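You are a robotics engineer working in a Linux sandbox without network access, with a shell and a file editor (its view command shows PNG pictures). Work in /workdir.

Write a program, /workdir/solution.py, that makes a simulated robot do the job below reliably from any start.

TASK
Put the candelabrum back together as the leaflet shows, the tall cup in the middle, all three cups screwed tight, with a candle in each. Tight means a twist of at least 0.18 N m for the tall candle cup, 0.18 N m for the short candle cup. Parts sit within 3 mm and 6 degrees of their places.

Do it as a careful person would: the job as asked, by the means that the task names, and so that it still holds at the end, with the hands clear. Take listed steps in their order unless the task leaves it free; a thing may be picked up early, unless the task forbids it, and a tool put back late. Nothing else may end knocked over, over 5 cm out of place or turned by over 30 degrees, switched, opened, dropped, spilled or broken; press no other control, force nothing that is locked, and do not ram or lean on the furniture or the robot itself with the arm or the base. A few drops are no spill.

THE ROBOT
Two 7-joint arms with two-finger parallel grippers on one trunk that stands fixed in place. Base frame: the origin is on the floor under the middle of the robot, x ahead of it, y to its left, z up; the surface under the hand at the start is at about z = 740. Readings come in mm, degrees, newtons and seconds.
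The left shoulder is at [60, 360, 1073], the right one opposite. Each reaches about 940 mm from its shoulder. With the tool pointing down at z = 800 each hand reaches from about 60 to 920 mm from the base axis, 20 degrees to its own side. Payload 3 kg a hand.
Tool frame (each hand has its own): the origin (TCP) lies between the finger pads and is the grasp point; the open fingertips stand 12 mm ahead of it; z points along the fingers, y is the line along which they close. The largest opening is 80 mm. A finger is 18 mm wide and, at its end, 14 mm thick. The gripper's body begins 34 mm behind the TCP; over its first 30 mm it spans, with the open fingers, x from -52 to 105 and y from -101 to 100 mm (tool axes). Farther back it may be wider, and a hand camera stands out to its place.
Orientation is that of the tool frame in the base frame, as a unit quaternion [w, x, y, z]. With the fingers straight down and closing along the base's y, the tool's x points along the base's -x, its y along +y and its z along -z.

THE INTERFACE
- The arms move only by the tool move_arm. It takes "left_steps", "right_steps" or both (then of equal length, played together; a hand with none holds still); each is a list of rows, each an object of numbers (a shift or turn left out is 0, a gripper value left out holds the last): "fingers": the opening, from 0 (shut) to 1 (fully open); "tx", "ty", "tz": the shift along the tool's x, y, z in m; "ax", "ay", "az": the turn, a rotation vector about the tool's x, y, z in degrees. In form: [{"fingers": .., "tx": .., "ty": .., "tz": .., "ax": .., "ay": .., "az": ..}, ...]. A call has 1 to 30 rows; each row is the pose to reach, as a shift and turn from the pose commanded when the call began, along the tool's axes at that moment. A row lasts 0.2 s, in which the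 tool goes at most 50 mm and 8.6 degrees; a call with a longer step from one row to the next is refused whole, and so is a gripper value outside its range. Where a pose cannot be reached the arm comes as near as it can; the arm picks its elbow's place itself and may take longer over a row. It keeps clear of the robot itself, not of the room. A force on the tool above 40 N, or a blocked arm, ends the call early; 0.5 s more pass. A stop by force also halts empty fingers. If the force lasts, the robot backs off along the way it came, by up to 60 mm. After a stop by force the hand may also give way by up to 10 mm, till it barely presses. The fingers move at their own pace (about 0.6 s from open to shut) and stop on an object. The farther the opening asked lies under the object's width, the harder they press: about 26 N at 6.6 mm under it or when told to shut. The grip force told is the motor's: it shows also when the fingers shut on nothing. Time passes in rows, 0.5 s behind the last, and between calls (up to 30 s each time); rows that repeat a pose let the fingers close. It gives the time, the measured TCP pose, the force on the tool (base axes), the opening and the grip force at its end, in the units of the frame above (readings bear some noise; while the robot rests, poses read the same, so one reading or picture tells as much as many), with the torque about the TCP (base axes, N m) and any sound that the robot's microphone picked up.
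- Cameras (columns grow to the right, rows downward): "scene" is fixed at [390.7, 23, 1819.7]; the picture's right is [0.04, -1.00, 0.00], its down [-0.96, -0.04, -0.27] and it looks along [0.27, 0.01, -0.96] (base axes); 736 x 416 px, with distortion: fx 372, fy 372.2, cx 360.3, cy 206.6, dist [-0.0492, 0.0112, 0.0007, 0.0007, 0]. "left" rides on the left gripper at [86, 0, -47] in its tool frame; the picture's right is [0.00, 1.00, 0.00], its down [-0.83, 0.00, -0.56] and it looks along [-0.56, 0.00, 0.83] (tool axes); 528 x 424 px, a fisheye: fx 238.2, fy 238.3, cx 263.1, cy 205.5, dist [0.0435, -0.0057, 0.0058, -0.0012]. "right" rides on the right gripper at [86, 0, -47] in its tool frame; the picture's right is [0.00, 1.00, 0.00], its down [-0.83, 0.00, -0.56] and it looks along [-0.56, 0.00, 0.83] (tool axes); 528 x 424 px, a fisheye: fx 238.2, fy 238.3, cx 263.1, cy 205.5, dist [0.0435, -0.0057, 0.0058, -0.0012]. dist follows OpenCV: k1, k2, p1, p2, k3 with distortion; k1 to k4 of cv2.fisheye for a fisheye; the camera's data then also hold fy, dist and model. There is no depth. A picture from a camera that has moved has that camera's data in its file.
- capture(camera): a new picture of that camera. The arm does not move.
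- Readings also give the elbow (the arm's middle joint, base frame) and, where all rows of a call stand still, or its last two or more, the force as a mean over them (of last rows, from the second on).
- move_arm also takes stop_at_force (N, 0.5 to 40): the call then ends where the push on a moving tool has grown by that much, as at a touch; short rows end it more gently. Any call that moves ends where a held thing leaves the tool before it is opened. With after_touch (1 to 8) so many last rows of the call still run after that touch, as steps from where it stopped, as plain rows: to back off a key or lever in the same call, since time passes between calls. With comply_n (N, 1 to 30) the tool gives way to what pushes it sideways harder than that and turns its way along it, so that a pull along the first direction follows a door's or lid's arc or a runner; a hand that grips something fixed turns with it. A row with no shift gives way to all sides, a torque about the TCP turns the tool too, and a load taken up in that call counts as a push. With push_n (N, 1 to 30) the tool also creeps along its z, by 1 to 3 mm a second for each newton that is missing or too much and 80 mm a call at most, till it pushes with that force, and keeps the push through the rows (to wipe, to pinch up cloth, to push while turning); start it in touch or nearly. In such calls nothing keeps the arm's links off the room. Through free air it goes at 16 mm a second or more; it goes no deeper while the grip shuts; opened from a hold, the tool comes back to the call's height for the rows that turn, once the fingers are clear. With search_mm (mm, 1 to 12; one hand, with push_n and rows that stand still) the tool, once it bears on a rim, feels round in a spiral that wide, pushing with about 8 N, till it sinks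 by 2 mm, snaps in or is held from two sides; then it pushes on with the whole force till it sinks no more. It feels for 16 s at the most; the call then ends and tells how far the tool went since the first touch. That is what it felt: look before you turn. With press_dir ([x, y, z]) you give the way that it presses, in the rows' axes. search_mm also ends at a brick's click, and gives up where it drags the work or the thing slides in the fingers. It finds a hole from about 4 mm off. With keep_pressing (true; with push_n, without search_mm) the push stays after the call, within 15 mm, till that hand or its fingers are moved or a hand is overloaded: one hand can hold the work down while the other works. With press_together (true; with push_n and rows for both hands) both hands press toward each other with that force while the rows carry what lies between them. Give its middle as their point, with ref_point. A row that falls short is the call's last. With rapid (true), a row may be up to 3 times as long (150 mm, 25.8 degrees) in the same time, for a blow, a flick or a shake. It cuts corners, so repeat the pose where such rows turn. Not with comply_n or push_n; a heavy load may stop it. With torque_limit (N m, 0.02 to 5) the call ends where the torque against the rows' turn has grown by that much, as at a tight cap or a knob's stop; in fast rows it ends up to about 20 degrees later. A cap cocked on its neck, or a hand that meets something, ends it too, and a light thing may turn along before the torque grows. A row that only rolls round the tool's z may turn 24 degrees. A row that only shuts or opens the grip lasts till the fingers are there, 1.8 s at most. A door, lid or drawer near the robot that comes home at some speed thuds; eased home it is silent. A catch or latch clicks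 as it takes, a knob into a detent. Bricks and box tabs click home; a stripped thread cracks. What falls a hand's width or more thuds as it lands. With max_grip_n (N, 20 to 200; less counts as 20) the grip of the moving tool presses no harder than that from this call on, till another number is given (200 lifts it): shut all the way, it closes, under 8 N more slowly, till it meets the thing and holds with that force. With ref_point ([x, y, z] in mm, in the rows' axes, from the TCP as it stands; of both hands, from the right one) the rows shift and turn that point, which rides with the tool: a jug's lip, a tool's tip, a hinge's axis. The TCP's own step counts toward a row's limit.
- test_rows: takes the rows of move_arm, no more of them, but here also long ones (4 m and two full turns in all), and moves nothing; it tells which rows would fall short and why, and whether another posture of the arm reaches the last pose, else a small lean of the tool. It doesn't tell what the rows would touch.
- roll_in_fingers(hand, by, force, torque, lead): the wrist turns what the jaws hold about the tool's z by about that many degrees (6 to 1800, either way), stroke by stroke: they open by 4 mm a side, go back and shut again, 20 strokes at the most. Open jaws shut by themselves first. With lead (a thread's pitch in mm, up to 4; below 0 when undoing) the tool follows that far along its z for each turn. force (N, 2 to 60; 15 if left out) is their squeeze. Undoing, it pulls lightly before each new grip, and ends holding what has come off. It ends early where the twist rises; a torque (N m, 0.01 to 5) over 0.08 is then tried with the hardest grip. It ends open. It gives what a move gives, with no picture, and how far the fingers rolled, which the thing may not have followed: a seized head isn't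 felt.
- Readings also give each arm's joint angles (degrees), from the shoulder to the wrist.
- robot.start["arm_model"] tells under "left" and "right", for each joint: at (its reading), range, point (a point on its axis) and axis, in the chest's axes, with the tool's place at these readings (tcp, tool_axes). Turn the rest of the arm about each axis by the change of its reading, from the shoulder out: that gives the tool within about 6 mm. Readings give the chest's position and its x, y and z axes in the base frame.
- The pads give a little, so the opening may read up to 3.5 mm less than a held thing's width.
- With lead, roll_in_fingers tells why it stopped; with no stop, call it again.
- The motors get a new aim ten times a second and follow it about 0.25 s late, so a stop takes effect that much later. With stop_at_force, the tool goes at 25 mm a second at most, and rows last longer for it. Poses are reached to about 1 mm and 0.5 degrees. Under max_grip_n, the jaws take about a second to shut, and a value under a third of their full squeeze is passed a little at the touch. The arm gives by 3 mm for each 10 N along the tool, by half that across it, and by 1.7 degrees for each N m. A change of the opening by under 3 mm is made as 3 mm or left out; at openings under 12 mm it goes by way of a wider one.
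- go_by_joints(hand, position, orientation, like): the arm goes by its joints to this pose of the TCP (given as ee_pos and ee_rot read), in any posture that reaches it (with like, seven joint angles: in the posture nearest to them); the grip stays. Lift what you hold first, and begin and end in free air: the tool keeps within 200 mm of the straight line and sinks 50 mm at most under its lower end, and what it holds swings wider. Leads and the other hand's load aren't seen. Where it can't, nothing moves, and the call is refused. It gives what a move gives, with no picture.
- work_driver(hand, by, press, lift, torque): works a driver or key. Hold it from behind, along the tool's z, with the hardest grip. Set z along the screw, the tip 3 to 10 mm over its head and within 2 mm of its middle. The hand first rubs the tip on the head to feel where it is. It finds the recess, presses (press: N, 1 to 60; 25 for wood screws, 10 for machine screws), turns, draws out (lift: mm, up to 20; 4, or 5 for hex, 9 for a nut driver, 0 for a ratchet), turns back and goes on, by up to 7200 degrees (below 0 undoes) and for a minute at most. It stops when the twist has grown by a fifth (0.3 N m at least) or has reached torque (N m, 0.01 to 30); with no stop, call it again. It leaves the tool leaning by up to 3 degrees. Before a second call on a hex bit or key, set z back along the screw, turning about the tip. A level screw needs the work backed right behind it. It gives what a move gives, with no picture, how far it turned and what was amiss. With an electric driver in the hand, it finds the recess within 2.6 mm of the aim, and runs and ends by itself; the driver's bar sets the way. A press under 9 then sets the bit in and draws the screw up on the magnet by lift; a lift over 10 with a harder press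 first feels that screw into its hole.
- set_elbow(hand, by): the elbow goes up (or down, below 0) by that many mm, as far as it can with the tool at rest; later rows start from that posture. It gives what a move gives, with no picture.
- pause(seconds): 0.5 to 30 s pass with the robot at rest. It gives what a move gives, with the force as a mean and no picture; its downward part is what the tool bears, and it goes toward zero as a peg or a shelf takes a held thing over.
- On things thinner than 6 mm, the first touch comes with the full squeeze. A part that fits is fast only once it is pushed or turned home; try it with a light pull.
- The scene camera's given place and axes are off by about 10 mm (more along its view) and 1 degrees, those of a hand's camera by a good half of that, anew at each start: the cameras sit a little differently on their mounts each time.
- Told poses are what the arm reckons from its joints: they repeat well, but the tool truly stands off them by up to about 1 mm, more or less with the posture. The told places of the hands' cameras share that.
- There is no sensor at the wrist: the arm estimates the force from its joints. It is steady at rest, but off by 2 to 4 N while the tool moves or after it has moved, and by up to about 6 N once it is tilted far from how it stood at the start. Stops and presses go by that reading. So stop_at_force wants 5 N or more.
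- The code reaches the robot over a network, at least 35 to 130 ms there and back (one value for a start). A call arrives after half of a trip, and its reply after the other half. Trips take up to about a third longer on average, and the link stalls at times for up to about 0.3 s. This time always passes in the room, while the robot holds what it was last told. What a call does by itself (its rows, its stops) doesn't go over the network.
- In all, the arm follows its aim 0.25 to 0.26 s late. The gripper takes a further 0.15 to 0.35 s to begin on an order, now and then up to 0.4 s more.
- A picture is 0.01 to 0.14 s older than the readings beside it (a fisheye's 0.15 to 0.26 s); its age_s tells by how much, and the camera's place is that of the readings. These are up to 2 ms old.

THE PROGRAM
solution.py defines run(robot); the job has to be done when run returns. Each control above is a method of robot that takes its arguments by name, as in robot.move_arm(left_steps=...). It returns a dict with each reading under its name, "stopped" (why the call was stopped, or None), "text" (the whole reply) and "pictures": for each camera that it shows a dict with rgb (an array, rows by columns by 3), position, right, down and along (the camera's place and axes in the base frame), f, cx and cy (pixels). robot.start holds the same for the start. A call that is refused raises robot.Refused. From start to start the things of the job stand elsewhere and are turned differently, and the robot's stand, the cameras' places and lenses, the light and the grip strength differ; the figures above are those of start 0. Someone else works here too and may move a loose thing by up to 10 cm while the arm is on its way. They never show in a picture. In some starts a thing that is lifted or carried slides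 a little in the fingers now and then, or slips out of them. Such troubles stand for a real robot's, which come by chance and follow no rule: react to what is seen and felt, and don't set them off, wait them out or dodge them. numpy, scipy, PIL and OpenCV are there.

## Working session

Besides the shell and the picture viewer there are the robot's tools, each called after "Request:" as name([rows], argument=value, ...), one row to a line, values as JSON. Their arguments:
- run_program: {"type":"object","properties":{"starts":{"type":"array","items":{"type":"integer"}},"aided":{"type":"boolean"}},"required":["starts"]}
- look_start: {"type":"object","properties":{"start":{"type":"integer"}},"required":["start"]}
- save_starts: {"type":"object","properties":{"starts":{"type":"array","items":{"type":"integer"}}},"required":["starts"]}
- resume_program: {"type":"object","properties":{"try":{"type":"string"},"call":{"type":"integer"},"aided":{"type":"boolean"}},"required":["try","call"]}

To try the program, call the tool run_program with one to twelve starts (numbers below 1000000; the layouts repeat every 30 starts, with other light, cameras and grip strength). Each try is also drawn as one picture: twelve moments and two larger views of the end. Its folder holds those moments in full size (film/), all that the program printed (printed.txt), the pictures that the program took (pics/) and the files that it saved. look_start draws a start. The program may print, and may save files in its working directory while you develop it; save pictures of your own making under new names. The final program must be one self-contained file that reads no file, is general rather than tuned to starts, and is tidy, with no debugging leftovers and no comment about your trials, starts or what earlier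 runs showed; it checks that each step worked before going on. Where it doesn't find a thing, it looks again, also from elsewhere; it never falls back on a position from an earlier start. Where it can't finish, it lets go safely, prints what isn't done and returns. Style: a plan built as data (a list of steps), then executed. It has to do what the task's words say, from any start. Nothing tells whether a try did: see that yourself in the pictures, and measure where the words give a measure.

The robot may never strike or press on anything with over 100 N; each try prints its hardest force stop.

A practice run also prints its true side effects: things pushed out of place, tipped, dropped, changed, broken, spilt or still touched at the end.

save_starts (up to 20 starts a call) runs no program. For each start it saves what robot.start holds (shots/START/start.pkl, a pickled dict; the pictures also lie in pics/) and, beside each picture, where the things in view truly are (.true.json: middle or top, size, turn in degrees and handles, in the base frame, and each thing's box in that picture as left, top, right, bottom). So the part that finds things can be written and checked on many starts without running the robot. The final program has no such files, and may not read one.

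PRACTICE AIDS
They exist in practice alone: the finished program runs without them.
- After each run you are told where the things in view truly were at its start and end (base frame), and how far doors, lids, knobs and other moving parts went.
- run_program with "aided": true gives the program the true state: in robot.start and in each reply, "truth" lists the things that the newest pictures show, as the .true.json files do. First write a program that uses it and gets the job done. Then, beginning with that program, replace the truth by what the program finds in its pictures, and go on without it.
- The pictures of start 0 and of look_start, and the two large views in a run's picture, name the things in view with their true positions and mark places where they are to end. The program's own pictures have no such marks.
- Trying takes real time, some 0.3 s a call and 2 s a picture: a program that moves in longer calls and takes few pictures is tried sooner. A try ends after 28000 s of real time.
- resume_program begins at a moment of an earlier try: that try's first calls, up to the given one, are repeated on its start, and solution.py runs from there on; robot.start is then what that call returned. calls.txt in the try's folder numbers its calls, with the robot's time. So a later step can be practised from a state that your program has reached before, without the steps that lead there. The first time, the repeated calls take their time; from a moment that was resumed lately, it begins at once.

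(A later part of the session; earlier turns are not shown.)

```bash
cd /workdir; cat src/h_lookout.py src/f_hand.py
```

```text
# ---------------------------------------------------------------- keeping track of the parts

OUTLOOKS = {                    # (x, y, yaw, pitch) from which the cameras cover the table
    "right": ((430, -150, 0, -20), (520, -130, 80, -15), (720, -170, 80, -10), (700, -130, 0, -10),
              (620, -90, -70, -15)),
    "left": ((440, 360, 0, -20), (500, 300, -85, -15), (720, 320, -85, -10), (720, 380, 0, -10),
             (740, 300, 80, -10), (520, 270, 80, -15), (660, 170, 0, -10))}
OUTLOOK_HEIGHT = 1030.0


def outlooks(hand, height=OUTLOOK_HEIGHT, aside=0.0):
    return [hand.arm.within_reach(np.array([x, y + aside * hand.arm.inward, height, yaw, pitch], float))
            for x, y, yaw, pitch in OUTLOOKS[hand.name]]


def gap_between(a, b):
    """How far two parts are apart as seen from above."""
    a, b = columns(a)[:, None], columns(b)[None]
    return (np.linalg.norm(a[..., :2] - b[..., :2], axis=2) - a[..., 2] - b[..., 2]).min()


class Lookout(Bench):
    """Finds the parts, and notices when they are moved."""

    def __init__(self, robot):
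        super().__init__(robot)
        self.parts = [replace(resting(kind, (-500, 0), tilt=kind.tilts[0]), state="lost")
                      for kind, count in INVENTORY.items() for _ in range(count)]
        self.base = self.parts[0]
        self.rod = Part(ROD, self.base.pos, state="fitted")
        self.parts.append(self.rod)
        self.seats = {self.rod: (MIDDLE, 0.0)}      # each fitted part's post and height
        self.swing = 0.0                            # the direction of the cross arm
        self.oddities = []                          # places of patches that have been looked into

    def which(self, *states):
        return [part for part in self.parts if part.state in states]

    def post(self, side):
        """The point of the table under the rod, or under one of the cross arm's studs."""
        return self.base.pos + side * STUD_OUT * heading(self.swing)

    def seated(self, kind, side, height):
        return Part(kind, self.post(side) + height * UP, turn(self.swing * UP), "fitted")

    def arrange(self):
        """Moves the fitted parts along with the base and the cross arm."""
        for part, seat in self.seats.items():
            placed = self.seated(part.kind, *seat)
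            part.pos, part.rot, part.state = placed.pos, placed.rot, "fitted"

    def put(self, part, seen):
        part.moves += part.state == "lost" or apart(part.middle, seen.middle) > 6
        part.pos, part.rot, part.state = seen.pos, seen.rot, "loose"
        self.arrange()

    def hiding(self, view, part):
        """A mask of where other parts cover this one, or blend in with it."""
        camera = view.pose()[0]
        far = np.linalg.norm(part.middle - camera)
        return view.cover([other for other in self.which("loose", "fitted") if other is not part and (
            other.kind.stuff == part.kind.stuff or np.linalg.norm(other.middle - camera) < far)], 1)

    def refit(self, part, views, freedoms=None, reaches=(5, 3, 2)):
        return fit(part, views, freedoms, reaches, {view: self.hiding(view, part) for view in views})

    def survey(self):
        """Looks the table over, calibrates the cameras, finds the parts and maps the room."""
        views = []
        for hand in (self.right, self.left):
            own = []
            for pose in outlooks(hand):
                self.travel(hand, pose)
                own.append(hand.look())
            hand.eye.tint = np.median([view.table_tint() for view in own], 0)
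            calibrate_roughly(hand.eye, own)
            views += own
        self.identify(views)
        for part in self.which("loose"):
            for view in seeing(views, part):
                note_sighting(view, part, self.hiding(view, part))
        for hand in self.hands:
            calibrate(hand.eye)
        for part in self.which("loose"):
            self.put(part, self.refit(part, seeing(views, part))[0])
        self.identify(views)
        self.room = Room(views, self.which("loose", "fitted"))
        if self.which("lost"):
            self.find_lost(self.left)
            self.room = Room(views, self.parts)

    def identify(self, views):
        """Looks for the lost parts in these views: first for the large ones, then for the small."""
        for large in (True, False):
            lost = [part for part in self.which("lost") if (part.kind in (BASE, ARM)) == large]
            known = self.which("loose") if self.base.state == "lost" else self.which("loose", "fitted")
            found = [entry for kind in dict.fromkeys(part.kind for part in lost)
                     for entry in candidates([part for part in lost if part.kind is kind], views, known)]
            for support, seen in sorted(found, key=lambda entry: -entry[0] - 0.07 * entry[1].as_usual):
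                wanted = [part for part in lost if part.kind is seen.kind and part.state == "lost"]
                if (wanted and support > self.proof_needed(seen)
                        and all(gap_between(seen, other) > -8 for other in self.which("loose"))):
                    self.put(min(wanted, key=lambda part: apart(part.middle, seen.middle)), seen)

    def proof_needed(self, seen):
        """The support that a find needs: more if it's off the bare table, or has fallen over."""
        if self.room and self.room.lookup(self.room.leaning, seen.middle) == 0:
            return 1.0
        if self.room and self.room.lookup(self.room.low, seen.middle) == 0:
            return 0.68
        return 0.25 if seen.kind is BASE else 0.42 if seen.as_usual else 0.55

    def strays(self, view):
        """(stuff, place) for the patches on the bare table that no known part explains."""
        for stuff in ("brass", "ruby", "wax", "marble"):
            known = [part for part in self.which("loose", "fitted")]
            for middle, area, _ in blobs(view, stuff, known):
                place = view.on_level(middle, TABLE + 15)
                size = np.sqrt(area) / view.scale(place)
                if (size > (45 if stuff == "marble" else 14) and view.overlooks(place)
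                        and self.room.lookup(self.room.edge, place) > 20
                        and distance_to(np.vstack([columns(part) for part in known]), place) > 8
                        and all(apart(place, other) > 25 for other in self.oddities)):
                    self.oddities.append(place)
                    yield stuff, place

    def is_there(self, part, view):
        """Whether the picture shows the part where it should be; None if it can't tell."""
        hidden, own = self.hiding(view, part), view.cover([part]) > 0
        votes = view.votes(part.kind.stuff, hidden)[own]
        if (not view.overlooks(part.middle) or view.shows(part.at(part.kind.points)).mean() < 0.6
                or np.abs(votes).sum() <= 0.5 * own.sum()):
            return None
        if votes.sum() > (0.3 if part is self.base else -0.1) * np.abs(votes).sum():
            return True
        seen, support = fit(part, [view], reaches=(5, 3, 2), hidden={view: hidden})
        return support > 0.3 and apart(seen.middle, part.middle) < 8

    def follow_swing(self, view):
        """Turns the model of the fitted cross arm to where the picture shows it; tells by how much."""
        riders = [part for part, (post, _) in self.seats.items()
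                  if part.kind is ARM or (post != MIDDLE and part.kind.stuff == "brass")]
        others = [part for part in self.which("loose", "fitted") if part not in (self.base, *riders)]
        votes = view.votes("brass", view.cover(others, 1))

        def agreement(by):
            spin, foot = turn(by * UP), self.base.pos
            return votes[view.cover([replace(part, pos=foot + spin @ (part.pos - foot), rot=spin @ part.rot)
                                     for part in riders]) > 0].sum()

        rough = max(range(-90, 91, 3), key=lambda by: agreement(by) - 3 * abs(by))
        by = max(rough + np.arange(-2, 2.1, 0.5), key=agreement)
        if abs(by) <= 2 or agreement(by) <= max(0, agreement(0) + 150):
            return 0.0
        self.swing += by
        self.arrange()
        return by

    def look(self, hand):
        """Takes a picture and holds the parts against it; none may have been moved."""
        view, turned = hand.look(), 0.0
        if (self.cross_arm().state == "fitted" and apart(self.base.pos, view.pose()[0]) < 260
                and self.is_there(self.base, view) is not False):
            turned = self.follow_swing(view)
        there = {part: self.is_there(part, view) for part in self.which("loose")}
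        before = {part: part.middle for part in there}
        for part in there:
            if there[part] is False:
                part.state = "lost"
        self.identify([view])
        for stuff, place in list(self.strays(view)):
            for part in there:
                if (there[part] is None and part.kind.stuff == stuff
                        and apart(part.middle, place) < 115 + part.kind.radius):
                    part.state = "lost"
        for part, place in before.items():
            if part.state == "lost" or apart(part.middle, place) > 6:
                raise Upset(f"the {part.kind.name} isn't where it was")
        if abs(turned) > 7:
            raise Upset("the cross arm has turned")
        return view

    def examine(self, part, view):
        """Takes a part's pose from a close picture; one that may have fallen over is tried in all poses."""
        guesses = [part] + [resting(part.kind, part.middle, yaw, tilt, part.span[0]) for tilt in part.kind.tilts
                            for yaw in range(0, 360, 45 if tilt else 360) if part.tumbled]
        hidden, axis = {view: self.hiding(view, part)}, part.rot[:, 2]
        seen, support = max((fit(guess, [view], reaches=(5, 3, 2), hidden=hidden) for guess in guesses),
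                            key=lambda entry: entry[1] + 0.04 * (entry[0].rot[:, 2] @ axis > 0.9))
        if support < (0.2 if part is self.base else 0.4):
            part.state, part.tumbled = "lost", part.moves > 1
            raise Upset(f"the {part.kind.name} doesn't look as expected")
        self.put(part, seen)
        part.tumbled = False
        if seen.rot[:, 2] @ axis < 0.95:
            raise Upset(f"the {part.kind.name} lies otherwise than it seemed to")

    def find_lost(self, hand):
        """Looks from one place after another till all parts are found, with this hand first."""
        if not self.which("lost"):
            return
        last = self.which("lost")[0].middle
        height = max(OUTLOOK_HEIGHT - 40, 45 + max(part.span[1] for part in self.standing()))
        height += 55 if hand.held else 0
        places = [(hand, hand.arm.within_reach(np.r_[last[:2] - 30 * heading(yaw)[:2], height, yaw, -10]))
                  for yaw in yaw_of(last - hand.arm.shoulder) + hand.arm.inward * np.array([0, 90])
                  if last[0] > 0]
        for aside in (0.0, 70.0):
            for looker in sorted(self.hands, key=lambda each: apart(each.arm.shoulder, last)):
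                poses = outlooks(looker, max(height, OUTLOOK_HEIGHT), aside)
                places += [(looker, pose) for pose in sorted(poses, key=lambda pose: apart(pose, last))]
        views = []
        for looker, pose in places:
            try:
                self.travel(looker, pose)
            except NoWay:
                continue
            views.append(looker.look())
            self.identify(views[-6:])
            if not self.which("lost"):
                return
            for part in self.which("lost"):
                part.tumbled |= len(views) >= 2
        raise Failed("can't find the " + " and the ".join(part.kind.name for part in self.which("lost")))

    def topmost(self, side):
        """What the next part goes onto at this post: the bright threaded end of the rod or stud, or a cup."""
        stack = [part for part, (post, _) in self.seats.items() if post == side and part.kind.hole]
        if stack and stack[-1].kind in CUPS:
            return stack[-1]
        radius, top = (ROD if side == MIDDLE else STUD).profile[-1]
        top += 0.0 if side == MIDDLE else self.cross_arm().pos[2] - TABLE
        foot = max([top - 15.2] + [part.pos[2] + part.kind.hole[1] - TABLE for part in stack])
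        end = Kind("end of the post", "steel", ((radius, foot), (radius, top - 0.5), (radius - 0.5, top)))
        return self.seated(end, side, 0.0)

    def cross_arm(self):
        return next(part for part in self.parts if part.kind is ARM)

    def aim(self, view, side):
        """Where the top of this post is, by this picture."""
        seen, support = self.refit(self.base, [view], reaches=(18, 9, 4, 2))
        if support > 0.35 and apart(seen.pos, self.base.pos) > 5:
            self.put(self.base, seen)
            raise Upset("the marble base isn't where it was")
        top = self.topmost(side)
        hidden = {view: self.hiding(view, top)} if top.kind in CUPS else None
        seen, support = max((fit(replace(top, pos=top.at((x, y, 0))), [view],
                                 shifts((1, 0, 0), (0, 1, 0), doubt=2.0), (5, 3, 2, 2), hidden)
                             for x in (0, -3, 3) for y in (0, -3, 3, -6, 6)),
                            key=lambda entry: entry[1] - 0.02 * apart(entry[0].pos, top.pos))
        if support < 0.45:
            self.base.state = "lost"
            raise Upset(f"the {top.kind.name} isn't to be seen")
        if side == MIDDLE:
            self.put(self.base, replace(self.base, pos=self.base.pos + seen.pos - top.pos))
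        else:
            self.swing += wrap(yaw_of(side * (seen.pos - self.base.pos)) - self.swing)
            self.arrange()
        return seen.at((0, 0, seen.kind.height))

    def check_hold(self, hand, view):
        """Takes the held part's place between the fingers from the picture, and follows it if it has slid."""
        bare, part = View(hand.eye, view.lens, view.tool_pos, view.tool_rot, view.opening), hand.carried()
        across = shifts(hand.rot[:, 1], doubt=0.5) + (turns(UP, doubt=3.0) if part.kind is ARM else [])
        sliding = shifts(UP, doubt=3.0) + shifts(hand.rot[:, 0], doubt=0.3) + turns(hand.rot[:, 1], doubt=2.0)
        seen, support = fit(part, [bare], across, (12, 6, 3, 2) if part.kind is ARM else (3, 2))
        slid, better = fit(part, [bare], across + sliding, (14, 7, 3, 2))
        if better > support + 0.15 and np.abs(slid.at(part.kind.points) - part.at(part.kind.points)).max() > 2.5:
            seen, support = slid, better
        if support >= 0.4:
            hand.hold = replace(seen, pos=(seen.pos - hand.pos) @ hand.rot, rot=hand.rot.T @ seen.rot)

    def is_seated(self, part, view):
        """Whether the picture shows a fitted part at its place, rather than higher up or not at all."""
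        if part.kind is CANDLE:
            # Paper looks like wax, so a candle is judged where it hides its cup.
            cup = self.topmost(self.seats[part][0])
            hides = view.cover([cup]) & view.cover([replace(part, pos=cup.at((0, 0, cup.kind.height)))])
            return view.votes("wax", 1 - hides).sum() > 0
        alike = [other for other in self.which("loose", "fitted")
                 if other is not part and other.kind.stuff in (part.kind.stuff, "steel")]
        votes = view.votes(part.kind.stuff, view.cover(alike, 1))
        agreed, rise = max((votes[view.cover([replace(part, pos=part.pos + rise * UP)]) > 0].sum(), rise)
                           for rise in range(-4, 40, 2))
        return agreed > 0 and rise <= 4


SPARE = 16.0                    # how much wider than a part the fingers open for it


class Hand:
    """One arm with its gripper and camera."""

    def __init__(self, robot, reading, name):
        self.robot, self.reading, self.name = robot, reading, name
        self.arm, self.eye = Arm(name, robot.start), Eye()
        self.held = None            # the part in the fingers
        self.hold = None            # a copy of that part, placed in the tool frame

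    @property
    def pos(self):
        return np.array(self.reading[self.name + "_ee_pos"], float)

    @property
    def rot(self):
        return matrix_of(self.reading[self.name + "_ee_rot"])

    @property
    def angles(self):
        return np.array(self.reading[self.name + "_joint angles"], float)

    @property
    def opening(self):
        return float(self.reading[self.name + "_gripper_width"])

    @property
    def pose(self):
        rot = self.rot
        yaw = yaw_of(np.cross(rot[:, 1], UP))
        wound = yaw_of(self.pos - self.arm.shoulder) + self.angles[6] * np.sign(self.arm.axes[6, 2])
        pitch = np.degrees(np.arctan2(rot[:, 2] @ heading(yaw), -rot[2, 2]))
        return np.r_[self.pos, wound + wrap(yaw - wound), pitch]

    def call(self, control, **arguments):
        """Runs one of the robot's controls; tells why it stopped, if it did."""
        try:
            self.reading.update(getattr(self.robot, control)(**arguments))
        except self.robot.Refused as refusal:
            raise Upset(f"the robot refused: {refusal}") from refusal
        stop = self.reading["stopped"]
        if self.held and (self.opening < 0.4 * self.held.kind.width or "left the tool" in (stop or "")):
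            raise Dropped(self.let_slip())
        return stop

    def rows(self, rows, **options):
        return self.call("move_arm", **{self.name + "_steps": rows}, **options)

    def move(self, *waypoints, pace=36.0, opening=None, **options):
        """Goes along straight legs, so many mm to a row; tells why it stopped, if it did."""
        poses = between([self.pose, *np.repeat(waypoints, 2, axis=0)], pace, 7.5)
        fingers = {} if opening is None else {"fingers": min(1.0, opening / 80)}
        for batch in np.array_split(poses, -(-len(poses) // 26)):
            steps = np.c_[(batch[:, :3] - self.pos) @ self.rot / 1000, turn_of(self.rot.T @ tool_axes(batch))]
            stop = self.rows([dict(zip(("tx", "ty", "tz", "ax", "ay", "az"), step), **fingers)
                              for step in steps.tolist()], **options)
            if stop:
                return stop
        return None

    def go(self, *waypoints, **options):
        """A move through free air."""
        stop = self.move(*waypoints, **options)
        if stop:
            raise Upset(f"the {self.name} hand was stopped on its way: {stop}")

    def lower(self, pose, force, pace=4.0):
        """Goes slowly toward the pose till it touches something; tells how far it fell short."""
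        self.move(pose, pace=pace, stop_at_force=force)
        return self.pos[2] - pose[2]

    def take_posture(self, angles):
        """Swings the elbow round while the tool stays where it is."""
        stop = self.call("go_by_joints", hand=self.name, position=self.pos.tolist(),
                         orientation=list(self.reading[self.name + "_ee_rot"]), like=angles.tolist())
        if stop:
            raise Upset(f"the {self.name} arm was stopped: {stop}")

    def grip(self, opening, **options):
        self.rows([{"fingers": float(min(1.0, opening / 80))}], **options)

    def roll(self, by):
        """Turns the tool clockwise about its axis; tells the twist against that, in N m."""
        self.rows([{"az": by}])
        return self.reading[self.name + "_ft_torque"][2]

    def look(self):
        picture = self.robot.capture(camera=self.name)["pictures"][self.name]
        return View(self.eye, picture, self.pos, self.rot, self.opening, self.held and self.carried())

    def carried(self):
        """The held part where it is now."""
        return self.hold.riding(self.pos, self.rot)

    def let_slip(self):
        """Notes that the held part is gone from the fingers; returns it."""
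        part, self.held, self.hold = self.held, None, None
        below = resting(part.kind, self.pos)
        part.pos, part.rot, part.state, part.tumbled = below.pos, below.rot, "lost", True
        return part

    def release(self):
        """Opens the fingers; returns the part that they held."""
        part, carried, opening = self.held, self.carried(), opening_for(self.hold)
        self.held = self.hold = None
        part.pos, part.rot, part.state = carried.pos, carried.rot, "loose"
        part.moves += 1
        self.grip(opening)
        return part


def askew(hold):
    """The angle between the held part's axis and the faces of the fingers."""
    return np.degrees(np.arcsin(min(1.0, abs(hold.rot[1, 2]))))


def by_ends(hold):
    return askew(hold) > 60


def width_of(hold):
    """The opening at which the fingers meet the part."""
    angle = np.radians(askew(hold))
    return hold.kind.height if by_ends(hold) else (hold.kind.width + 18 * np.sin(angle)) / np.cos(angle)


def opening_for(hold):
    return min(80.0, width_of(hold) + SPARE)


def hold_of(part, pose):
    """The part in the tool frame once the fingers have shut on it at this pose, and centred it."""
    axes = tool_axes(pose)
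    hold = replace(part, pos=(part.pos - pose[:3]) @ axes, rot=axes.T @ part.rot, state="held")
    gripped = hold.middle if by_ends(hold) else hold.at((0, 0, -hold.pos @ hold.rot[:, 2]))
    hold.pos[1] -= gripped[1]
    return hold
```

```bash
cd /workdir; cat dev/spy.py dev/run_spy.py dev/run_drop.py dev/c7.py dev/build.py
```

```text
import pickle, json, os, sys, time
class Spy:
    """dev only: logs every call and keeps the pictures"""
    def __init__(s,robot):
        s.r=robot; s.start=robot.start; s.Refused=robot.Refused; s.n=0; s.last=dict(robot.start); s.T=time.time()
        if 'arm_model' in robot.start: pickle.dump({k:v for k,v in robot.start.items() if k!='pictures'},open('start.pkl','wb'))
    def __getattr__(s,name):
        def f(**kw):
            r=getattr(s.r,name)(**kw); s.n+=1; s.last.update(r)
            rec={k:v for k,v in r.items() if k not in('pictures','text','arm_model','chest position','chest axes')}
            rec['text']=[l for l in r['text'].split('\n') if not l.startswith(('left','right','chest','t:','stops so','truth'))][:4]
            rec.update(n=s.n,call=name,real=round(time.time()-s.T),kw={k:(v if not k.endswith('steps') else [len(v),v[-1]]) for k,v in kw.items()})
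            with open('trace.jsonl','a') as o: o.write(json.dumps(rec,default=lambda x:np.asarray(x).tolist())+'\n')
            if name=='capture' and kw['camera']!='scene':
                h=kw['camera']
                pickle.dump({'pic':r['pictures'][h],'hand':h,'pos':s.last[h+'_ee_pos'],'rot':s.last[h+'_ee_rot'],'opening':s.last[h+'_gripper_width'],'truth':r.get('truth')},open(f'v{s.n:04d}.pkl','wb'))
            return r
        return f


def _log(*a):
    with open('log.txt','a') as o: print(f"[{_SPY.n} t={_SPY.last['t']:.0f}]",*a,file=o)
def _d(x):
    if isinstance(x,Part): return f"{x.kind.name}@{np.round(x.pos,1).tolist()}"
    if isinstance(x,Hand): return x.name
    if isinstance(x,np.ndarray): return str(np.round(x,1).tolist())
    if isinstance(x,View): return 'view'
    if isinstance(x,tuple): return '('+' '.join(map(_d,x))+')'
    if isinstance(x,float): return f'{x:.2f}'
    return str(x)[:60]
def _wrap(cls,name,before=True):
    f=getattr(cls,name)
    def g(s,*a,**k):
        if before: _log(name,*map(_d,a))
        try: r=f(s,*a,**k)
        except Exception as e:
            _log('  !!',name,type(e).__name__,e); raise
        if not before: _log('  ',name,*map(_d,a),'->',_d(r))
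        return r
    setattr(cls,name,g)
for _n in ('pick','put_down','carry_base','mount','tighten','move_base'): _wrap(Job,_n)
for _n in ('aim','is_seated','twist','run_down','follow_swing'): _wrap(Job,_n,False)
_wrap(Hand,'lower',False)
_put=Job.put
def _put2(s,part,seen):
    if part.state=='lost' or apart(part.middle,seen.middle)>1.5: _log('   put',part.state,_d(part),'->',_d(seen),np.round(seen.rot[:,2],2))
    _put(s,part,seen)
Job.put=_put2
_ch=Job.check_hold
def _ch2(s,hand,view):
    a=hand.hold; _ch(s,hand,view)
    if hand.hold is not a: _log('   hold changed',_d(a),_d(hand.hold),np.round(turn_of(hand.hold.rot@a.rot.T),1))
Job.check_hold=_ch2
_look=Hand.look
def _look2(s):
    v=_look(s); J=_JOB[0]
    pickle.dump({'fix':s.eye.fix,'tint':s.eye.tint,'parts':[(p.kind.name,p.pos,p.rot,p.state) for p in J.parts],'swing':J.swing,
                 'hold':s.held and (s.held.kind.name,s.hold.pos,s.hold.rot)},open(f's{_SPY.n:04d}.pkl','wb'))
    return v
Hand.look=_look2
_JOB=[]
_init=Job.__init__
def _init2(s,r): _init(s,r); _JOB.append(s)
Job.__init__=_init2
_survey=Job.survey
def _survey2(s):
    _survey(s); pickle.dump(dict(s.room.__dict__),open('room.pkl','wb')); _log('surveyed',np.round(s.left.eye.fix,2),np.round(s.right.eye.fix,2))
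Job.survey=_survey2
_run=run
def run(robot):
    global _SPY
    _SPY=Spy(robot)
    try: _run(_SPY)
    except Exception:
        import traceback; print(traceback.format_exc()[-1200:])
    print('calls',_SPY.n,'t',_SPY.last['t'],'real',round(time.time()-_SPY.T))
# practice only: lets parts fall during their first lift
_DROP={STEM:1,BALL:1,SPOOL:1,SHORT_CUP:2,CANDLE:3,ARM:1,TALL_CUP:1}; _dropped=set(); _go=Hand.go
def _go2(s,*w,**k):
    p=s.held
    if p and p not in _dropped and p.kind in _DROP and s.pos[2]<800:
        _dropped.add(p); s.held=None; up=UP@s.rot/1000; f=s.opening
        rng=np.random.default_rng(int(s.pos[0]*10)); side=rng.normal(0,2.0,3)/1000
        s.rows([dict(zip(('tx','ty','tz'),(up*22*i+side*i).tolist()),**({'fingers':(f+5)/80} if i>=2 else {})) for i in range(1,7)])
        s.grip(0); s.held=p; _log('   PRACTICE DROP',_d(p))
        raise Dropped(s.let_slip())
    return _go(s,*w,**k)
Hand.go=_go2
import sys; sys.path.insert(0,'/workdir/dev')
from rv import *
import re
for run in sys.argv[1:]:
    T={r['n']:r for r in trace(run)}; log=open(f'/workdir/runs/{run}/log.txt').read()
    def yaws(n):
        return {t['name'].split()[0]+(str(round(t['centre'][1])) if 'short' in t['name'] else ''):t['yaw'] for t in T[n].get('truth') or [] if t['name'] in('marble base','cross arm') or 'cup' in t['name'] and t['centre'][2]>800}
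    for m in re.finditer(r'\[(\d+) t=\d+\]    twist (\w+) \S+ -> (\S+)',log):
        n,h=int(m[1]),m[2]; k=n
        while T[k]['call']!='roll_in_fingers': k-=1
        rolls=[(T[j]['fingers rolled'],bool(T[j]['stopped'])) for j in range(k-7,k+1) if T[j]['call']=='roll_in_fingers']
        print(run,n,h,m[3],rolls,'grip',max(T[j][h+'_gripper_force'] for j in range(k,n)),'z',T[n][h+'_ee_pos'][2]-740,'\n    ',[T[j][h+'_ft_torque'][2] for j in range(k+3,n+1)],'F',T[n-1][h+'_ft_force'],'\n    ',yaws(k),yaws(n+3))
    last=[r for r in T.values() if r.get('truth')][-1]
    seen={}
    for r in T.values():
        for t in r.get('truth') or []:
            if t['centre'][2]>780: seen[t['name'],round(t['centre'][1]/40)]=(r['n'],t['centre'],t['tilt'],t['foot_top_z'])
    for k,v in seen.items():
        if v[0]>len(T)-60: print('   ',k[0],v)
import glob,sys
files=sorted(glob.glob('/workdir/src/*.py'))+sys.argv[1:]
open('/workdir/solution.py','w').write(''.join(open(f).read() for f in files).rstrip('\n')+'\n')
```

```bash
cd /workdir; cat src/c_vision.py src/d_room.py
```

```text
# ---------------------------------------------------------------- pictures

def finger_boxes(opening):
    """Both fingers as boxes (low corner, high corner) in the tool frame."""
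    boxes = []
    for side in (1, -1):
        for half, inner, outer, back, front in ((9, 0, 14, -8, 12), (10, 4, 21, -20, -8),
                                                (11, 8, 27, -34, -20)):
            low, high = sorted((side * (opening / 2 + inner), side * (opening / 2 + outer)))
            boxes.append(((-half, low, back), (half, high, front)))
    return boxes


PALM_BOX = ((-24, -102, -92), (24, 102, -34))
MOUNT = np.array([86.0, 0.0, -47.0])        # where a camera is meant to sit in the tool frame


class Eye:
    """A hand camera's own errors: of its place on the mount and of its colours."""

    def __init__(self):
        self.fix = np.zeros(6)      # shift and turn, in the camera's axes
        self.tint = None            # the table's colour as this camera shows it
        self.sightings = []         # (view, mark, height, pixel), to calibrate on


class View:
    """One picture of a hand camera."""

    def __init__(self, eye, picture, tool_pos, tool_rot, opening, load=None):
        self.eye, self.lens, self.load = eye, picture, load
        self.rgb = np.asarray(picture["rgb"], np.float32)
        self.told_pos = tool_pos + tool_rot @ MOUNT
        self.told_axes = np.array([picture[k] for k in ("right", "down", "along")], float).T
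        self.tool_pos, self.tool_rot, self.opening = tool_pos, tool_rot, opening
        self.maps = {}

    def pose(self, fix=None):
        fix = self.eye.fix if fix is None else fix
        return self.told_pos + self.told_axes @ fix[:3], self.told_axes @ turn(fix[3:])

    def bend(self, angle):
        k, square = self.lens["dist"], angle * angle
        return angle * (1 + square * (k[0] + square * (k[1] + square * (k[2] + square * k[3]))))

    def project(self, points, fix=None):
        origin, axes = self.pose(fix)
        local = (np.asarray(points) - origin) @ axes
        off = np.hypot(local[..., 0], local[..., 1]) + 1e-9
        scale = self.bend(np.minimum(np.arctan2(off, local[..., 2]), 1.5)) / off
        return np.stack([self.lens["cx"] + self.lens["f"] * scale * local[..., 0],
                         self.lens["cy"] + self.lens["fy"] * scale * local[..., 1]], -1)

    def rays(self, pixels):
        x = (pixels[..., 0] - self.lens["cx"]) / self.lens["f"]
        y = (pixels[..., 1] - self.lens["cy"]) / self.lens["fy"]
        off = np.hypot(x, y) + 1e-9
        angle = off
        for _ in range(5):
            angle = angle * off / self.bend(angle)
        local = np.stack([x / off * np.sin(angle), y / off * np.sin(angle), np.cos(angle)], -1)
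        return local @ self.pose()[1].T

    def on_level(self, pixel, z):
        origin, ray = self.pose()[0], self.rays(np.asarray(pixel, float))
        return origin + ray * (z - origin[2]) / min(ray[2], -1e-3)

    def scale(self, point):
        """Pixels to the mm at this point."""
        return self.lens["f"] / np.linalg.norm(point - self.pose()[0])

    def usable(self):
        """Where the picture shows the room, and not the gripper, its load or the lens's rim."""
        if "usable" not in self.maps:
            rows, columns = self.rgb.shape[:2]
            pixels = np.dstack(np.meshgrid(np.arange(0.5, columns, 2), np.arange(0.5, rows, 2)))
            rays = self.rays(pixels)
            free = rays @ self.pose()[1][:, 2] > np.cos(1.03)
            origin = (self.pose()[0] - self.tool_pos) @ self.tool_rot
            inverse = 1.0 / (rays @ self.tool_rot + 1e-9)
            for low, high in finger_boxes(self.opening) + [PALM_BOX]:
                a, b = (np.array(low) - origin) * inverse, (np.array(high) - origin) * inverse
                free &= np.minimum(a, b).max(-1).clip(0) > np.maximum(a, b).min(-1)
            free = cv2.erode(free.astype(np.uint8), disc(2), borderValue=0)
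            free = cv2.resize(free, (columns, rows), interpolation=cv2.INTER_NEAREST)
            self.maps["usable"] = free & (1 - self.cover([self.load], 6)) if self.load else free
        return self.maps["usable"]

    def shows(self, points):
        return sample(self.usable(), self.project(points)) > 0

    def overlooks(self, point, within=310.0):
        """Whether the camera looks down on this point steeply enough to judge what is there."""
        origin = self.pose()[0]
        return apart(origin, point) < min(within, 1.7 * (origin[2] - point[2]))

    def table_pixels(self):
        grid = np.mgrid[380:860:10, -300:520:10, TABLE:TABLE + 1].reshape(3, -1).T
        return self.project(grid[self.shows(grid)])

    def table_tint(self):
        logs = np.log(sample(self.rgb, self.table_pixels()) + 4)
        return np.median(logs - logs.mean(1, keepdims=True), 0)

    def tones(self):
        """Yellowness, greenness and brightness as log ratios; the table's hue is zero."""
        if "tones" not in self.maps:
            red, green, blue = cv2.split(np.log(cv2.GaussianBlur(self.rgb, (0, 0), 0.7) + 4)
                                         - self.eye.tint.astype(np.float32))
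            self.maps["tones"] = red - blue, green - (red + blue) / 2, (red + green + blue) / 3
        return self.maps["tones"]

    def warmth(self):
        """Yellowness with the part taken out that comes from shade; the table's is zero."""
        if "warmth" not in self.maps:
            yellow, _, bright = self.tones()
            warm = yellow + 0.14 * bright
            self.maps["warmth"] = warm - np.median(sample(warm, self.table_pixels()))
        return self.maps["warmth"]

    def likeness(self, stuff):
        """A map that drops by about 1 where a thing of this stuff ends."""
        if stuff not in self.maps:
            yellow, green, bright = self.tones()
            if stuff == "brass":
                like = ramp(yellow, 0.35, 0.8) * ramp(green + 0.15 * yellow, -0.12, 0.02)
                # Where the lamp glares on it, brass is white, with pale and dark seams.
                glare = ramp(self.rgb[..., 0], 205, 232)
                pale = cv2.morphologyEx(np.maximum(glare, ramp(self.warmth(), 0.11, 0.32)), cv2.MORPH_CLOSE, disc(2))
                like = np.maximum(like, np.minimum(pale, cv2.dilate(glare, disc(7))))
            elif stuff == "ruby":
                like = ramp(-green, 0.08, 0.3)
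            elif stuff == "wax":
                like = ramp(self.warmth(), 0.02, 0.2) - ramp(self.warmth(), 0.33, 0.48) + bright / 2
            elif stuff == "marble":
                like = green.clip(-0.05, 0.2) / 0.1 + yellow.clip(-0.1, 0.2) / 0.3
            else:
                like = -bright / 0.5 - yellow
            self.maps[stuff] = like.astype(np.float32)
        return self.maps[stuff]

    def colours(self):
        """Linear colours with the hue stressed, in which edges are pinned down."""
        if "colours" not in self.maps:
            red, green, blue = cv2.split(cv2.GaussianBlur(self.rgb, (0, 0), 0.6)
                                         * np.exp(-self.eye.tint).astype(np.float32))
            self.maps["colours"] = cv2.merge([red - blue, 1.5 * (green - (red + blue) / 2),
                                              (red + green + blue) / 6])
        return self.maps["colours"]

    def specks(self, stuff):
        """A mask of the pixels that look like this stuff."""
        if (stuff, "specks") not in self.maps:
            yellow, green, _ = self.tones()
            if stuff == "wax":
                mask = opened(np.abs(self.warmth() - 0.25) < 0.14, 1)
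            elif stuff == "marble":
                mask = opened((cv2.GaussianBlur(green, (0, 0), 2.0) > 0.045) & (yellow < 0.3), 2)
                mask = cv2.morphologyEx(mask.astype(np.uint8), cv2.MORPH_CLOSE, disc(7)) > 0
            else:
                mask = self.likeness(stuff) > 0.5
            self.maps[stuff, "specks"] = mask
        return self.maps[stuff, "specks"]

    def patches(self, stuff):
        """A mask of what may be a part of this stuff. Wax is told from paper by being narrow."""
        if (stuff, "patches") not in self.maps:
            mask = self.specks(stuff)
            if stuff == "wax":
                width = min(32, int(16 * self.scale(self.on_level((self.lens["cx"], 120), TABLE + 50))) + 3)
                mask = opened(mask & ~opened(ndimage.binary_fill_holes(mask), width), 2)
            self.maps[stuff, "patches"] = ndimage.binary_fill_holes(mask).astype(np.uint8)
        return self.maps[stuff, "patches"] * self.usable()

    def votes(self, stuff, hidden):
        """A map with 1 where this stuff shows, -1 where something else does and 0 where it can't be told."""
        return np.where(self.specks(stuff), 1, -1) * self.usable() * (hidden == 0)

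    def cover(self, parts, grow=0):
        """A mask of where these parts show."""
        mask = np.zeros(self.rgb.shape[:2], np.uint8)
        for part in parts:
            draw(mask, [self.project(part.at(piece)) for piece in part.kind.slices])
        return cv2.dilate(mask, disc(grow)) if grow else mask


def sample(image, pixels):
    """The image at these pixels; zero outside it."""
    flat = np.ascontiguousarray(pixels, np.float32).reshape(-1, 2)
    if not len(flat):
        return np.zeros(pixels.shape[:-1] + image.shape[2:], image.dtype)
    padded = np.resize(flat, (-(-len(flat) // 256), 256, 2))
    values = cv2.remap(image, padded, None, cv2.INTER_LINEAR).reshape(-1, *image.shape[2:])
    return values[:len(flat)].reshape(pixels.shape[:-1] + image.shape[2:])


def draw(mask, pieces):
    for pixels in pieces:
        cv2.fillConvexPoly(mask, cv2.convexHull(np.round(pixels * 16).astype(np.int32)), 1, shift=4)


# ---------------------------------------------------------------- fitting outlines

def outline(view, part):
    """Points on the part that bound it in this view, with their outward normals in the picture."""
    points = part.at(part.kind.points)
    pixels = view.project(points)
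    corner = pixels.min(0) - 3
    size = pixels.max(0) + 3 - corner
    zoom = float(np.clip(400 / size.max(), 2, 8))
    mask = np.zeros(np.ceil(size[::-1] * zoom).astype(int), np.uint8)
    cuts = np.cumsum([len(piece) for piece in part.kind.slices])[:-1]
    draw(mask, np.split((pixels - corner) * zoom, cuts))
    line = max(cv2.findContours(mask, cv2.RETR_EXTERNAL, cv2.CHAIN_APPROX_NONE)[0], key=len)
    line = ndimage.gaussian_filter1d(line[:, 0] / zoom + corner, 0.5 * zoom, axis=0, mode="wrap")
    way = np.roll(line, -int(zoom), 0) - np.roll(line, int(zoom), 0)
    every = max(int(1.5 * zoom), len(line) // 160)
    line, way = line[::every], way[::every]
    normals = way[:, ::-1] * (-1, 1) / (np.linalg.norm(way, axis=1, keepdims=True) + 1e-9)
    origin = view.pose()[0]
    nearest = np.linalg.norm(line[:, None] - pixels[None, ::2], axis=2).argmin(1) * 2
    depth = np.linalg.norm(points[nearest] - origin, axis=1, keepdims=True)
    return origin + view.rays(line) * depth, normals


def hole_outline(view, part):
    radius, height = part.kind.hole
    points = part.at(ring(radius, (0, 0, height)))
    pixels = view.project(points)
    way = np.roll(pixels, -1, 0) - np.roll(pixels, 1, 0)
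    normals = way[:, ::-1] * (-1, 1) / (np.linalg.norm(way, axis=1, keepdims=True) + 1e-9)
    return points, normals * np.sign(((pixels - pixels.mean(0)) * normals).sum())


def find_edges(view, stuff, pixels, normals, reach):
    """How far out along each normal the stuff's edge lies, and how clear it is (0 to 1)."""
    steps = np.arange(-reach - 1.5, reach + 1.6, 0.5)
    spots = pixels[:, None] + normals[:, None] * steps[:, None]
    colours = sample(view.colours(), spots)
    sharp = np.linalg.norm(colours[:, 4:-2] - colours[:, 2:-4], axis=2)
    if stuff == "steel":
        clear = ramp(np.linalg.norm(colours[:, 6:] - colours[:, :-6], axis=2), 2, 12)
    else:
        like = sample(view.likeness(stuff), spots)
        clear = ramp(like[:, :-6] - like[:, 6:], 0.1, 0.7)
    steps = steps[3:-3]
    merit = clear * sharp
    best = (merit * np.exp(-0.7 * (steps / reach) ** 2)).argmax(1)
    near = np.abs(steps - steps[best, None]) < 1.1
    weights = near * merit ** 2 + 1e-9
    return (weights * steps).sum(1) / weights.sum(1), clear[np.arange(len(best)), best]


def measure(view, part, reach, hidden=None):
    """Outline points, normals, edge offsets and clearness for what this view shows of the part."""
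    lines = [(part.kind.stuff, *outline(view, part))]
    if part.kind.hole and (part.state != "fitted" or part.kind in CUPS):
        toward = view.pose()[0] - part.middle
        facing = part.rot[:, 2] @ toward / np.linalg.norm(toward)
        if facing * part.kind.hole[0] * view.scale(part.middle) > 3.0:
            lines.append(("hole", *hole_outline(view, part)))
    found = []
    for stuff, points, normals in lines:
        pixels = view.project(points)
        keep = sample(view.usable(), pixels) > 0
        if hidden is not None and stuff != "hole":
            keep &= sample(hidden, pixels + normals) == 0
        found.append((points[keep], normals[keep],
                      *find_edges(view, stuff, pixels[keep], normals[keep], reach)))
    return [np.concatenate(column) for column in zip(*found)]


def shifts(*ways, doubt=30.0):
    """Freedoms of a fit: (shift and turn for one unit, how many units it may be off)."""
    return [(np.r_[way, 0, 0, 0], doubt) for way in ways]


def turns(*axes, doubt=30.0):
    return [(np.r_[0, 0, 0, axis], doubt) for axis in axes]


def on_table(part):
    """The freedoms of a part that rests on the table."""
    round_from_above = part.stands and not part.kind.extra
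    return shifts((1, 0, 0), (0, 1, 0)) + ([] if round_from_above else turns(UP))


def fit(part, views, freedoms=None, reaches=(8, 4, 2), hidden=None):
    """Moves a copy of the part till its outline lies on the pictures' edges.

    Returns the copy and the share of its visible outline that the pictures bear out.
    """
    freedoms = freedoms or on_table(part)
    ways = np.array([way for way, _ in freedoms], float)
    stiffness = np.diag([doubt ** -2.0 for _, doubt in freedoms])
    hidden = hidden or {}
    moved = np.zeros(len(ways))
    for reach in reaches:
        slopes, offsets, weights = [], [], []
        for view in views:
            points, normals, offset, clear = measure(view, part, reach, hidden.get(view))
            flows = ways[:, None, :3] + np.cross(np.radians(ways[:, None, 3:]), points - part.middle)
            change = (view.project(points + 0.1 * flows) - view.project(points)) / 0.1
            slopes.append((change * normals).sum(2).T)
            offsets.append(offset)
            weights.append(clear)
        slopes, offsets, weights = map(np.concatenate, (slopes, offsets, weights))
        if len(offsets) < 12:
            return part, 0.0
        step = np.zeros(len(ways))
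        for spread in reach * np.array([1.0, 0.6, 0.4, 0.3, 0.3]):
            trust = weights / (1 + ((offsets - slopes @ step) / spread) ** 2) ** 2
            step = np.linalg.solve(slopes.T @ (trust[:, None] * slopes) + stiffness,
                                   slopes.T @ (trust * offsets) - stiffness @ moved)
        moved += step
        shift, spin = step @ ways[:, :3], turn(step @ ways[:, 3:])
        part = replace(part, pos=part.middle + shift + spin @ (part.pos - part.middle),
                       rot=spin @ part.rot)
    return part, float(np.mean(weights * np.exp(-((offsets - slopes @ step) / 1.2) ** 2)))


def blobs(view, stuff, known=()):
    """Patches of this stuff that no known part explains.

    Each is (middle pixel, area in pixels, the two pixels at the ends of its long axis).
    """
    mask = view.patches(stuff) & (1 - view.cover(known, 2))
    count, labels, stats, middles = cv2.connectedComponentsWithStats(mask)
    found = []
    for index in range(1, count):
        if stats[index, cv2.CC_STAT_AREA] >= 40:
            pixels = np.argwhere(labels == index)[:, ::-1] - middles[index]
            spread, axes = np.linalg.eigh(pixels.T @ pixels / len(pixels))
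            half = axes[:, 1] * np.sqrt(spread[1])
            found.append((middles[index], len(pixels), (middles[index] - half, middles[index] + half)))
    return found


def seeing(views, part):
    """The views that show the part well."""
    points = part.at(part.kind.points[::7])
    return [view for view in views if view.shows(points).mean() > 0.8 and view.overlooks(part.middle, np.inf)]


def candidates(lost, views, known):
    """Poses in which these lost parts of one kind may rest in the views, as (support, part)."""
    kind, tilts = lost[0].kind, {tilt for part in lost for tilt in part.tilts}
    guesses = [(1.0, replace(part)) for part in lost if not part.tumbled]
    for view in views:
        for middle, area, ends in blobs(view, kind.stuff, known):
            for tilt in tilts:
                z = resting(kind, (0, 0), 0, tilt).middle[2]
                place = view.on_level(middle, z)
                if not (280 < place[0] < 1050 and -480 < place[1] < 750):
                    continue
                yaw = yaw_of(view.on_level(ends[1], z) - view.on_level(ends[0], z))
                for way in ((yaw, yaw + 180) if 0 < tilt < 180 else (yaw if kind.extra else 0,)):
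                    part = resting(kind, place, way, tilt)
                    misfit = abs(np.log(area / (view.cover([part]).sum() + 1.0)))
                    if misfit < 0.75:
                        guesses.append((misfit, part))
    tried, found = [], []
    hidden = {view: view.cover(known, 1) for view in views}
    for _, part in sorted(guesses, key=lambda guess: guess[0]):
        if any(apart(part.middle, other.middle) < 0.4 * kind.radius + 4
               and part.rot[:, 2] @ other.rot[:, 2] > 0.9 for other in tried):
            continue
        tried.append(part)
        good = seeing(views, part)
        if len(good) >= min(2, len(views)):
            part, support = fit(part, good, reaches=(12, 6, 3, 2) if kind is BASE else (6, 3, 2),
                                hidden=hidden)
            found.append((support, part))
            tried.append(part)
    return found


# ---------------------------------------------------------------- calibrating

def calibrate(eye, free_heights=False):
    """Finds the camera's true place on the hand from marks that it saw from several poses."""
    sightings = eye.sightings
    marks = {mark: index for index, mark in enumerate({s[1]: 0 for s in sightings})}
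    which = np.array([marks[s[1]] for s in sightings])
    heights = np.array([s[2] for s in sightings])
    pixels = np.array([s[3] for s in sightings])
    groups = {view: np.array([s[0] is view for s in sightings]) for view, *_ in sightings}
    places = np.array([view.on_level(pixel, z) for view, _, z, pixel in sightings])
    doubts = np.array([np.hypot(0.3, 0.3 * s[0].scale(p)) for s, p in zip(sightings, places)])
    first = np.array([places[which == index].mean(0) for index in range(len(marks))])
    first[:, 2] = 0.0

    def errors(values):
        fix, spots = values[:6], values[6:].reshape(-1, 3)
        points = spots[which] + heights[:, None] * UP
        seen = np.empty_like(pixels)
        for view, group in groups.items():
            seen[group] = view.project(points[group], fix)
        return np.r_[((seen - pixels) / doubts[:, None]).ravel(), fix / (8, 8, 8, 1, 1, 1),
                     spots[:, 2] / (6.0 if free_heights else 0.2)]

    eye.fix = least_squares(errors, np.r_[eye.fix, first.ravel()], loss="cauchy", f_scale=2.0,
                            max_nfev=25).x[:6]
    for view in groups:
        view.maps.clear()


def calibrate_roughly(eye, views):
    """A first calibration on the middles of small brass patches."""
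    marks = []
    for view in views:
        for middle, area, _ in blobs(view, "brass"):
            place = view.on_level(middle, TABLE + 12)
            size = np.sqrt(area) / view.scale(place)
            whole = view.shows(place + ring(0.8 * size, (0, 0, 0), count=12)).all()
            if whole and 14 < size < 60:
                mark = next((m for m in marks if apart(m[0][0], place) < 22), None)
                if mark is None:
                    marks.append([(place, view, middle)])
                else:
                    mark.append((place, view, middle))
    eye.sightings = [(view, index, TABLE + 12, pixel) for index, mark in enumerate(marks)
                     if len(mark) >= 3 for _, view, pixel in mark]
    if len(eye.sightings) >= 9:
        calibrate(eye, free_heights=True)
    eye.sightings = []


def note_sighting(view, part, hidden):
    """Keeps the pixel at which this view shows the part, for calibrating."""
    seen, support = fit(part, [view], reaches=(4, 2, 2), hidden={view: hidden})
    if support > 0.6:
        view.eye.sightings.append((view, (part, part.moves), seen.middle[2], view.project(seen.middle)))


# ---------------------------------------------------------------- the room

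class Room:
    """What stands on and around the table besides the parts, as maps of the distance to it."""
    CELL, CORNER, SIZE = 2.5, np.array([200.0, -600.0]), (400, 580)
    LOW_HEIGHT = 22.0           # of racks and trays
    WALL_GAP = 16.0             # between the table and the wall on its left
    LEAN = 0.42                 # how far a propped-up leaflet recedes for each mm of height

    def __init__(self, views, parts):
        x, y = np.indices(self.SIZE) * self.CELL + self.CORNER[:, None, None]
        cells = np.dstack([x, y, np.full(self.SIZE, TABLE)])
        seen, bare, bright = np.zeros((3, *self.SIZE))
        for view in views:
            pixels = view.project(cells)
            yellow, green, warm = (sample(cv2.GaussianBlur(tone, (0, 0), 1.0), pixels)
                                   for tone in (*view.tones()[:2], view.warmth()))
            rays = cells - view.pose()[0]
            steep = ramp(-rays[..., 2] / np.linalg.norm(rays, axis=2), 0.35, 0.7)
            weight = steep * sample(view.usable() & (1 - view.cover(parts, 3)), pixels)
            seen += weight
            bare += weight * ((warm < 0.1) & (np.abs(green) < 0.06))
            bright += weight * (yellow > 0.5)
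        to_part = np.min([np.hypot(x - cx, y - cy) - radius for part in parts
                          for cx, cy, radius, _ in columns(part)], 0)
        labels, _ = ndimage.label(opened((bare > 0.3 * seen) | ((seen < 0.5) & (to_part < 30)), 2))
        table = labels == np.bincount(labels[labels > 0]).argmax()
        coloured = cv2.dilate(opened(~table & (bright > 0.6 * seen), 3).astype(np.uint8), disc(4)) > 0
        labels, _ = ndimage.label(opened(~table & ~coloured, 5) & (x > 370))
        large = np.bincount(labels.ravel()) * self.CELL ** 2 > 120 ** 2
        tall = ndimage.binary_fill_holes(large[labels] & (labels > 0))
        self.wall = float(np.median(np.where(table, y, 0).max(1)[(x[:, 0] > 420) & (x[:, 0] < 800)]))
        self.masks = opened(~table & ~tall, 5) & (x > 370), tall & (y < self.wall - 25), ~table
        self.low, self.leaning, self.edge = (
            ndimage.distance_transform_edt(~mask).astype(np.float32) * self.CELL for mask in self.masks)

    def lookup(self, distances, points):
        index = np.round((points[..., :2] - self.CORNER) / self.CELL).astype(int)
        return distances[index[..., 0].clip(0, self.SIZE[0] - 1), index[..., 1].clip(0, self.SIZE[1] - 1)]

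    def distance(self, points):
        height = points[..., 2] - TABLE
        low = np.hypot(self.lookup(self.low, points), (height - self.LOW_HEIGHT).clip(0))
        drawn_back = points - self.LEAN * height[..., None] * np.array([1.0, 0.0, 0.0])
        return np.minimum(np.minimum(low, 0.9 * self.lookup(self.leaning, drawn_back)),
                          self.wall + self.WALL_GAP - points[..., 1])


def columns(part):
    """Upright cylinders (x, y, radius, top) that enclose the part."""
    kind = part.kind
    if not part.stands and not kind.extra:
        heights = np.linspace(0.3 * kind.radius, kind.height - 0.3 * kind.radius, 6)
        spine = part.at(heights[:, None] * UP)
        return np.c_[spine[:, :2], np.full(6, kind.radius + 1), spine[:, 2] + kind.radius]
    found = []
    for piece in kind.slices:
        points = part.at(piece)
        middle = points[:, :2].mean(0)
        found.append([*middle, np.linalg.norm(points[:, :2] - middle, axis=1).max(), points[:, 2].max()])
    return np.array(found)
```

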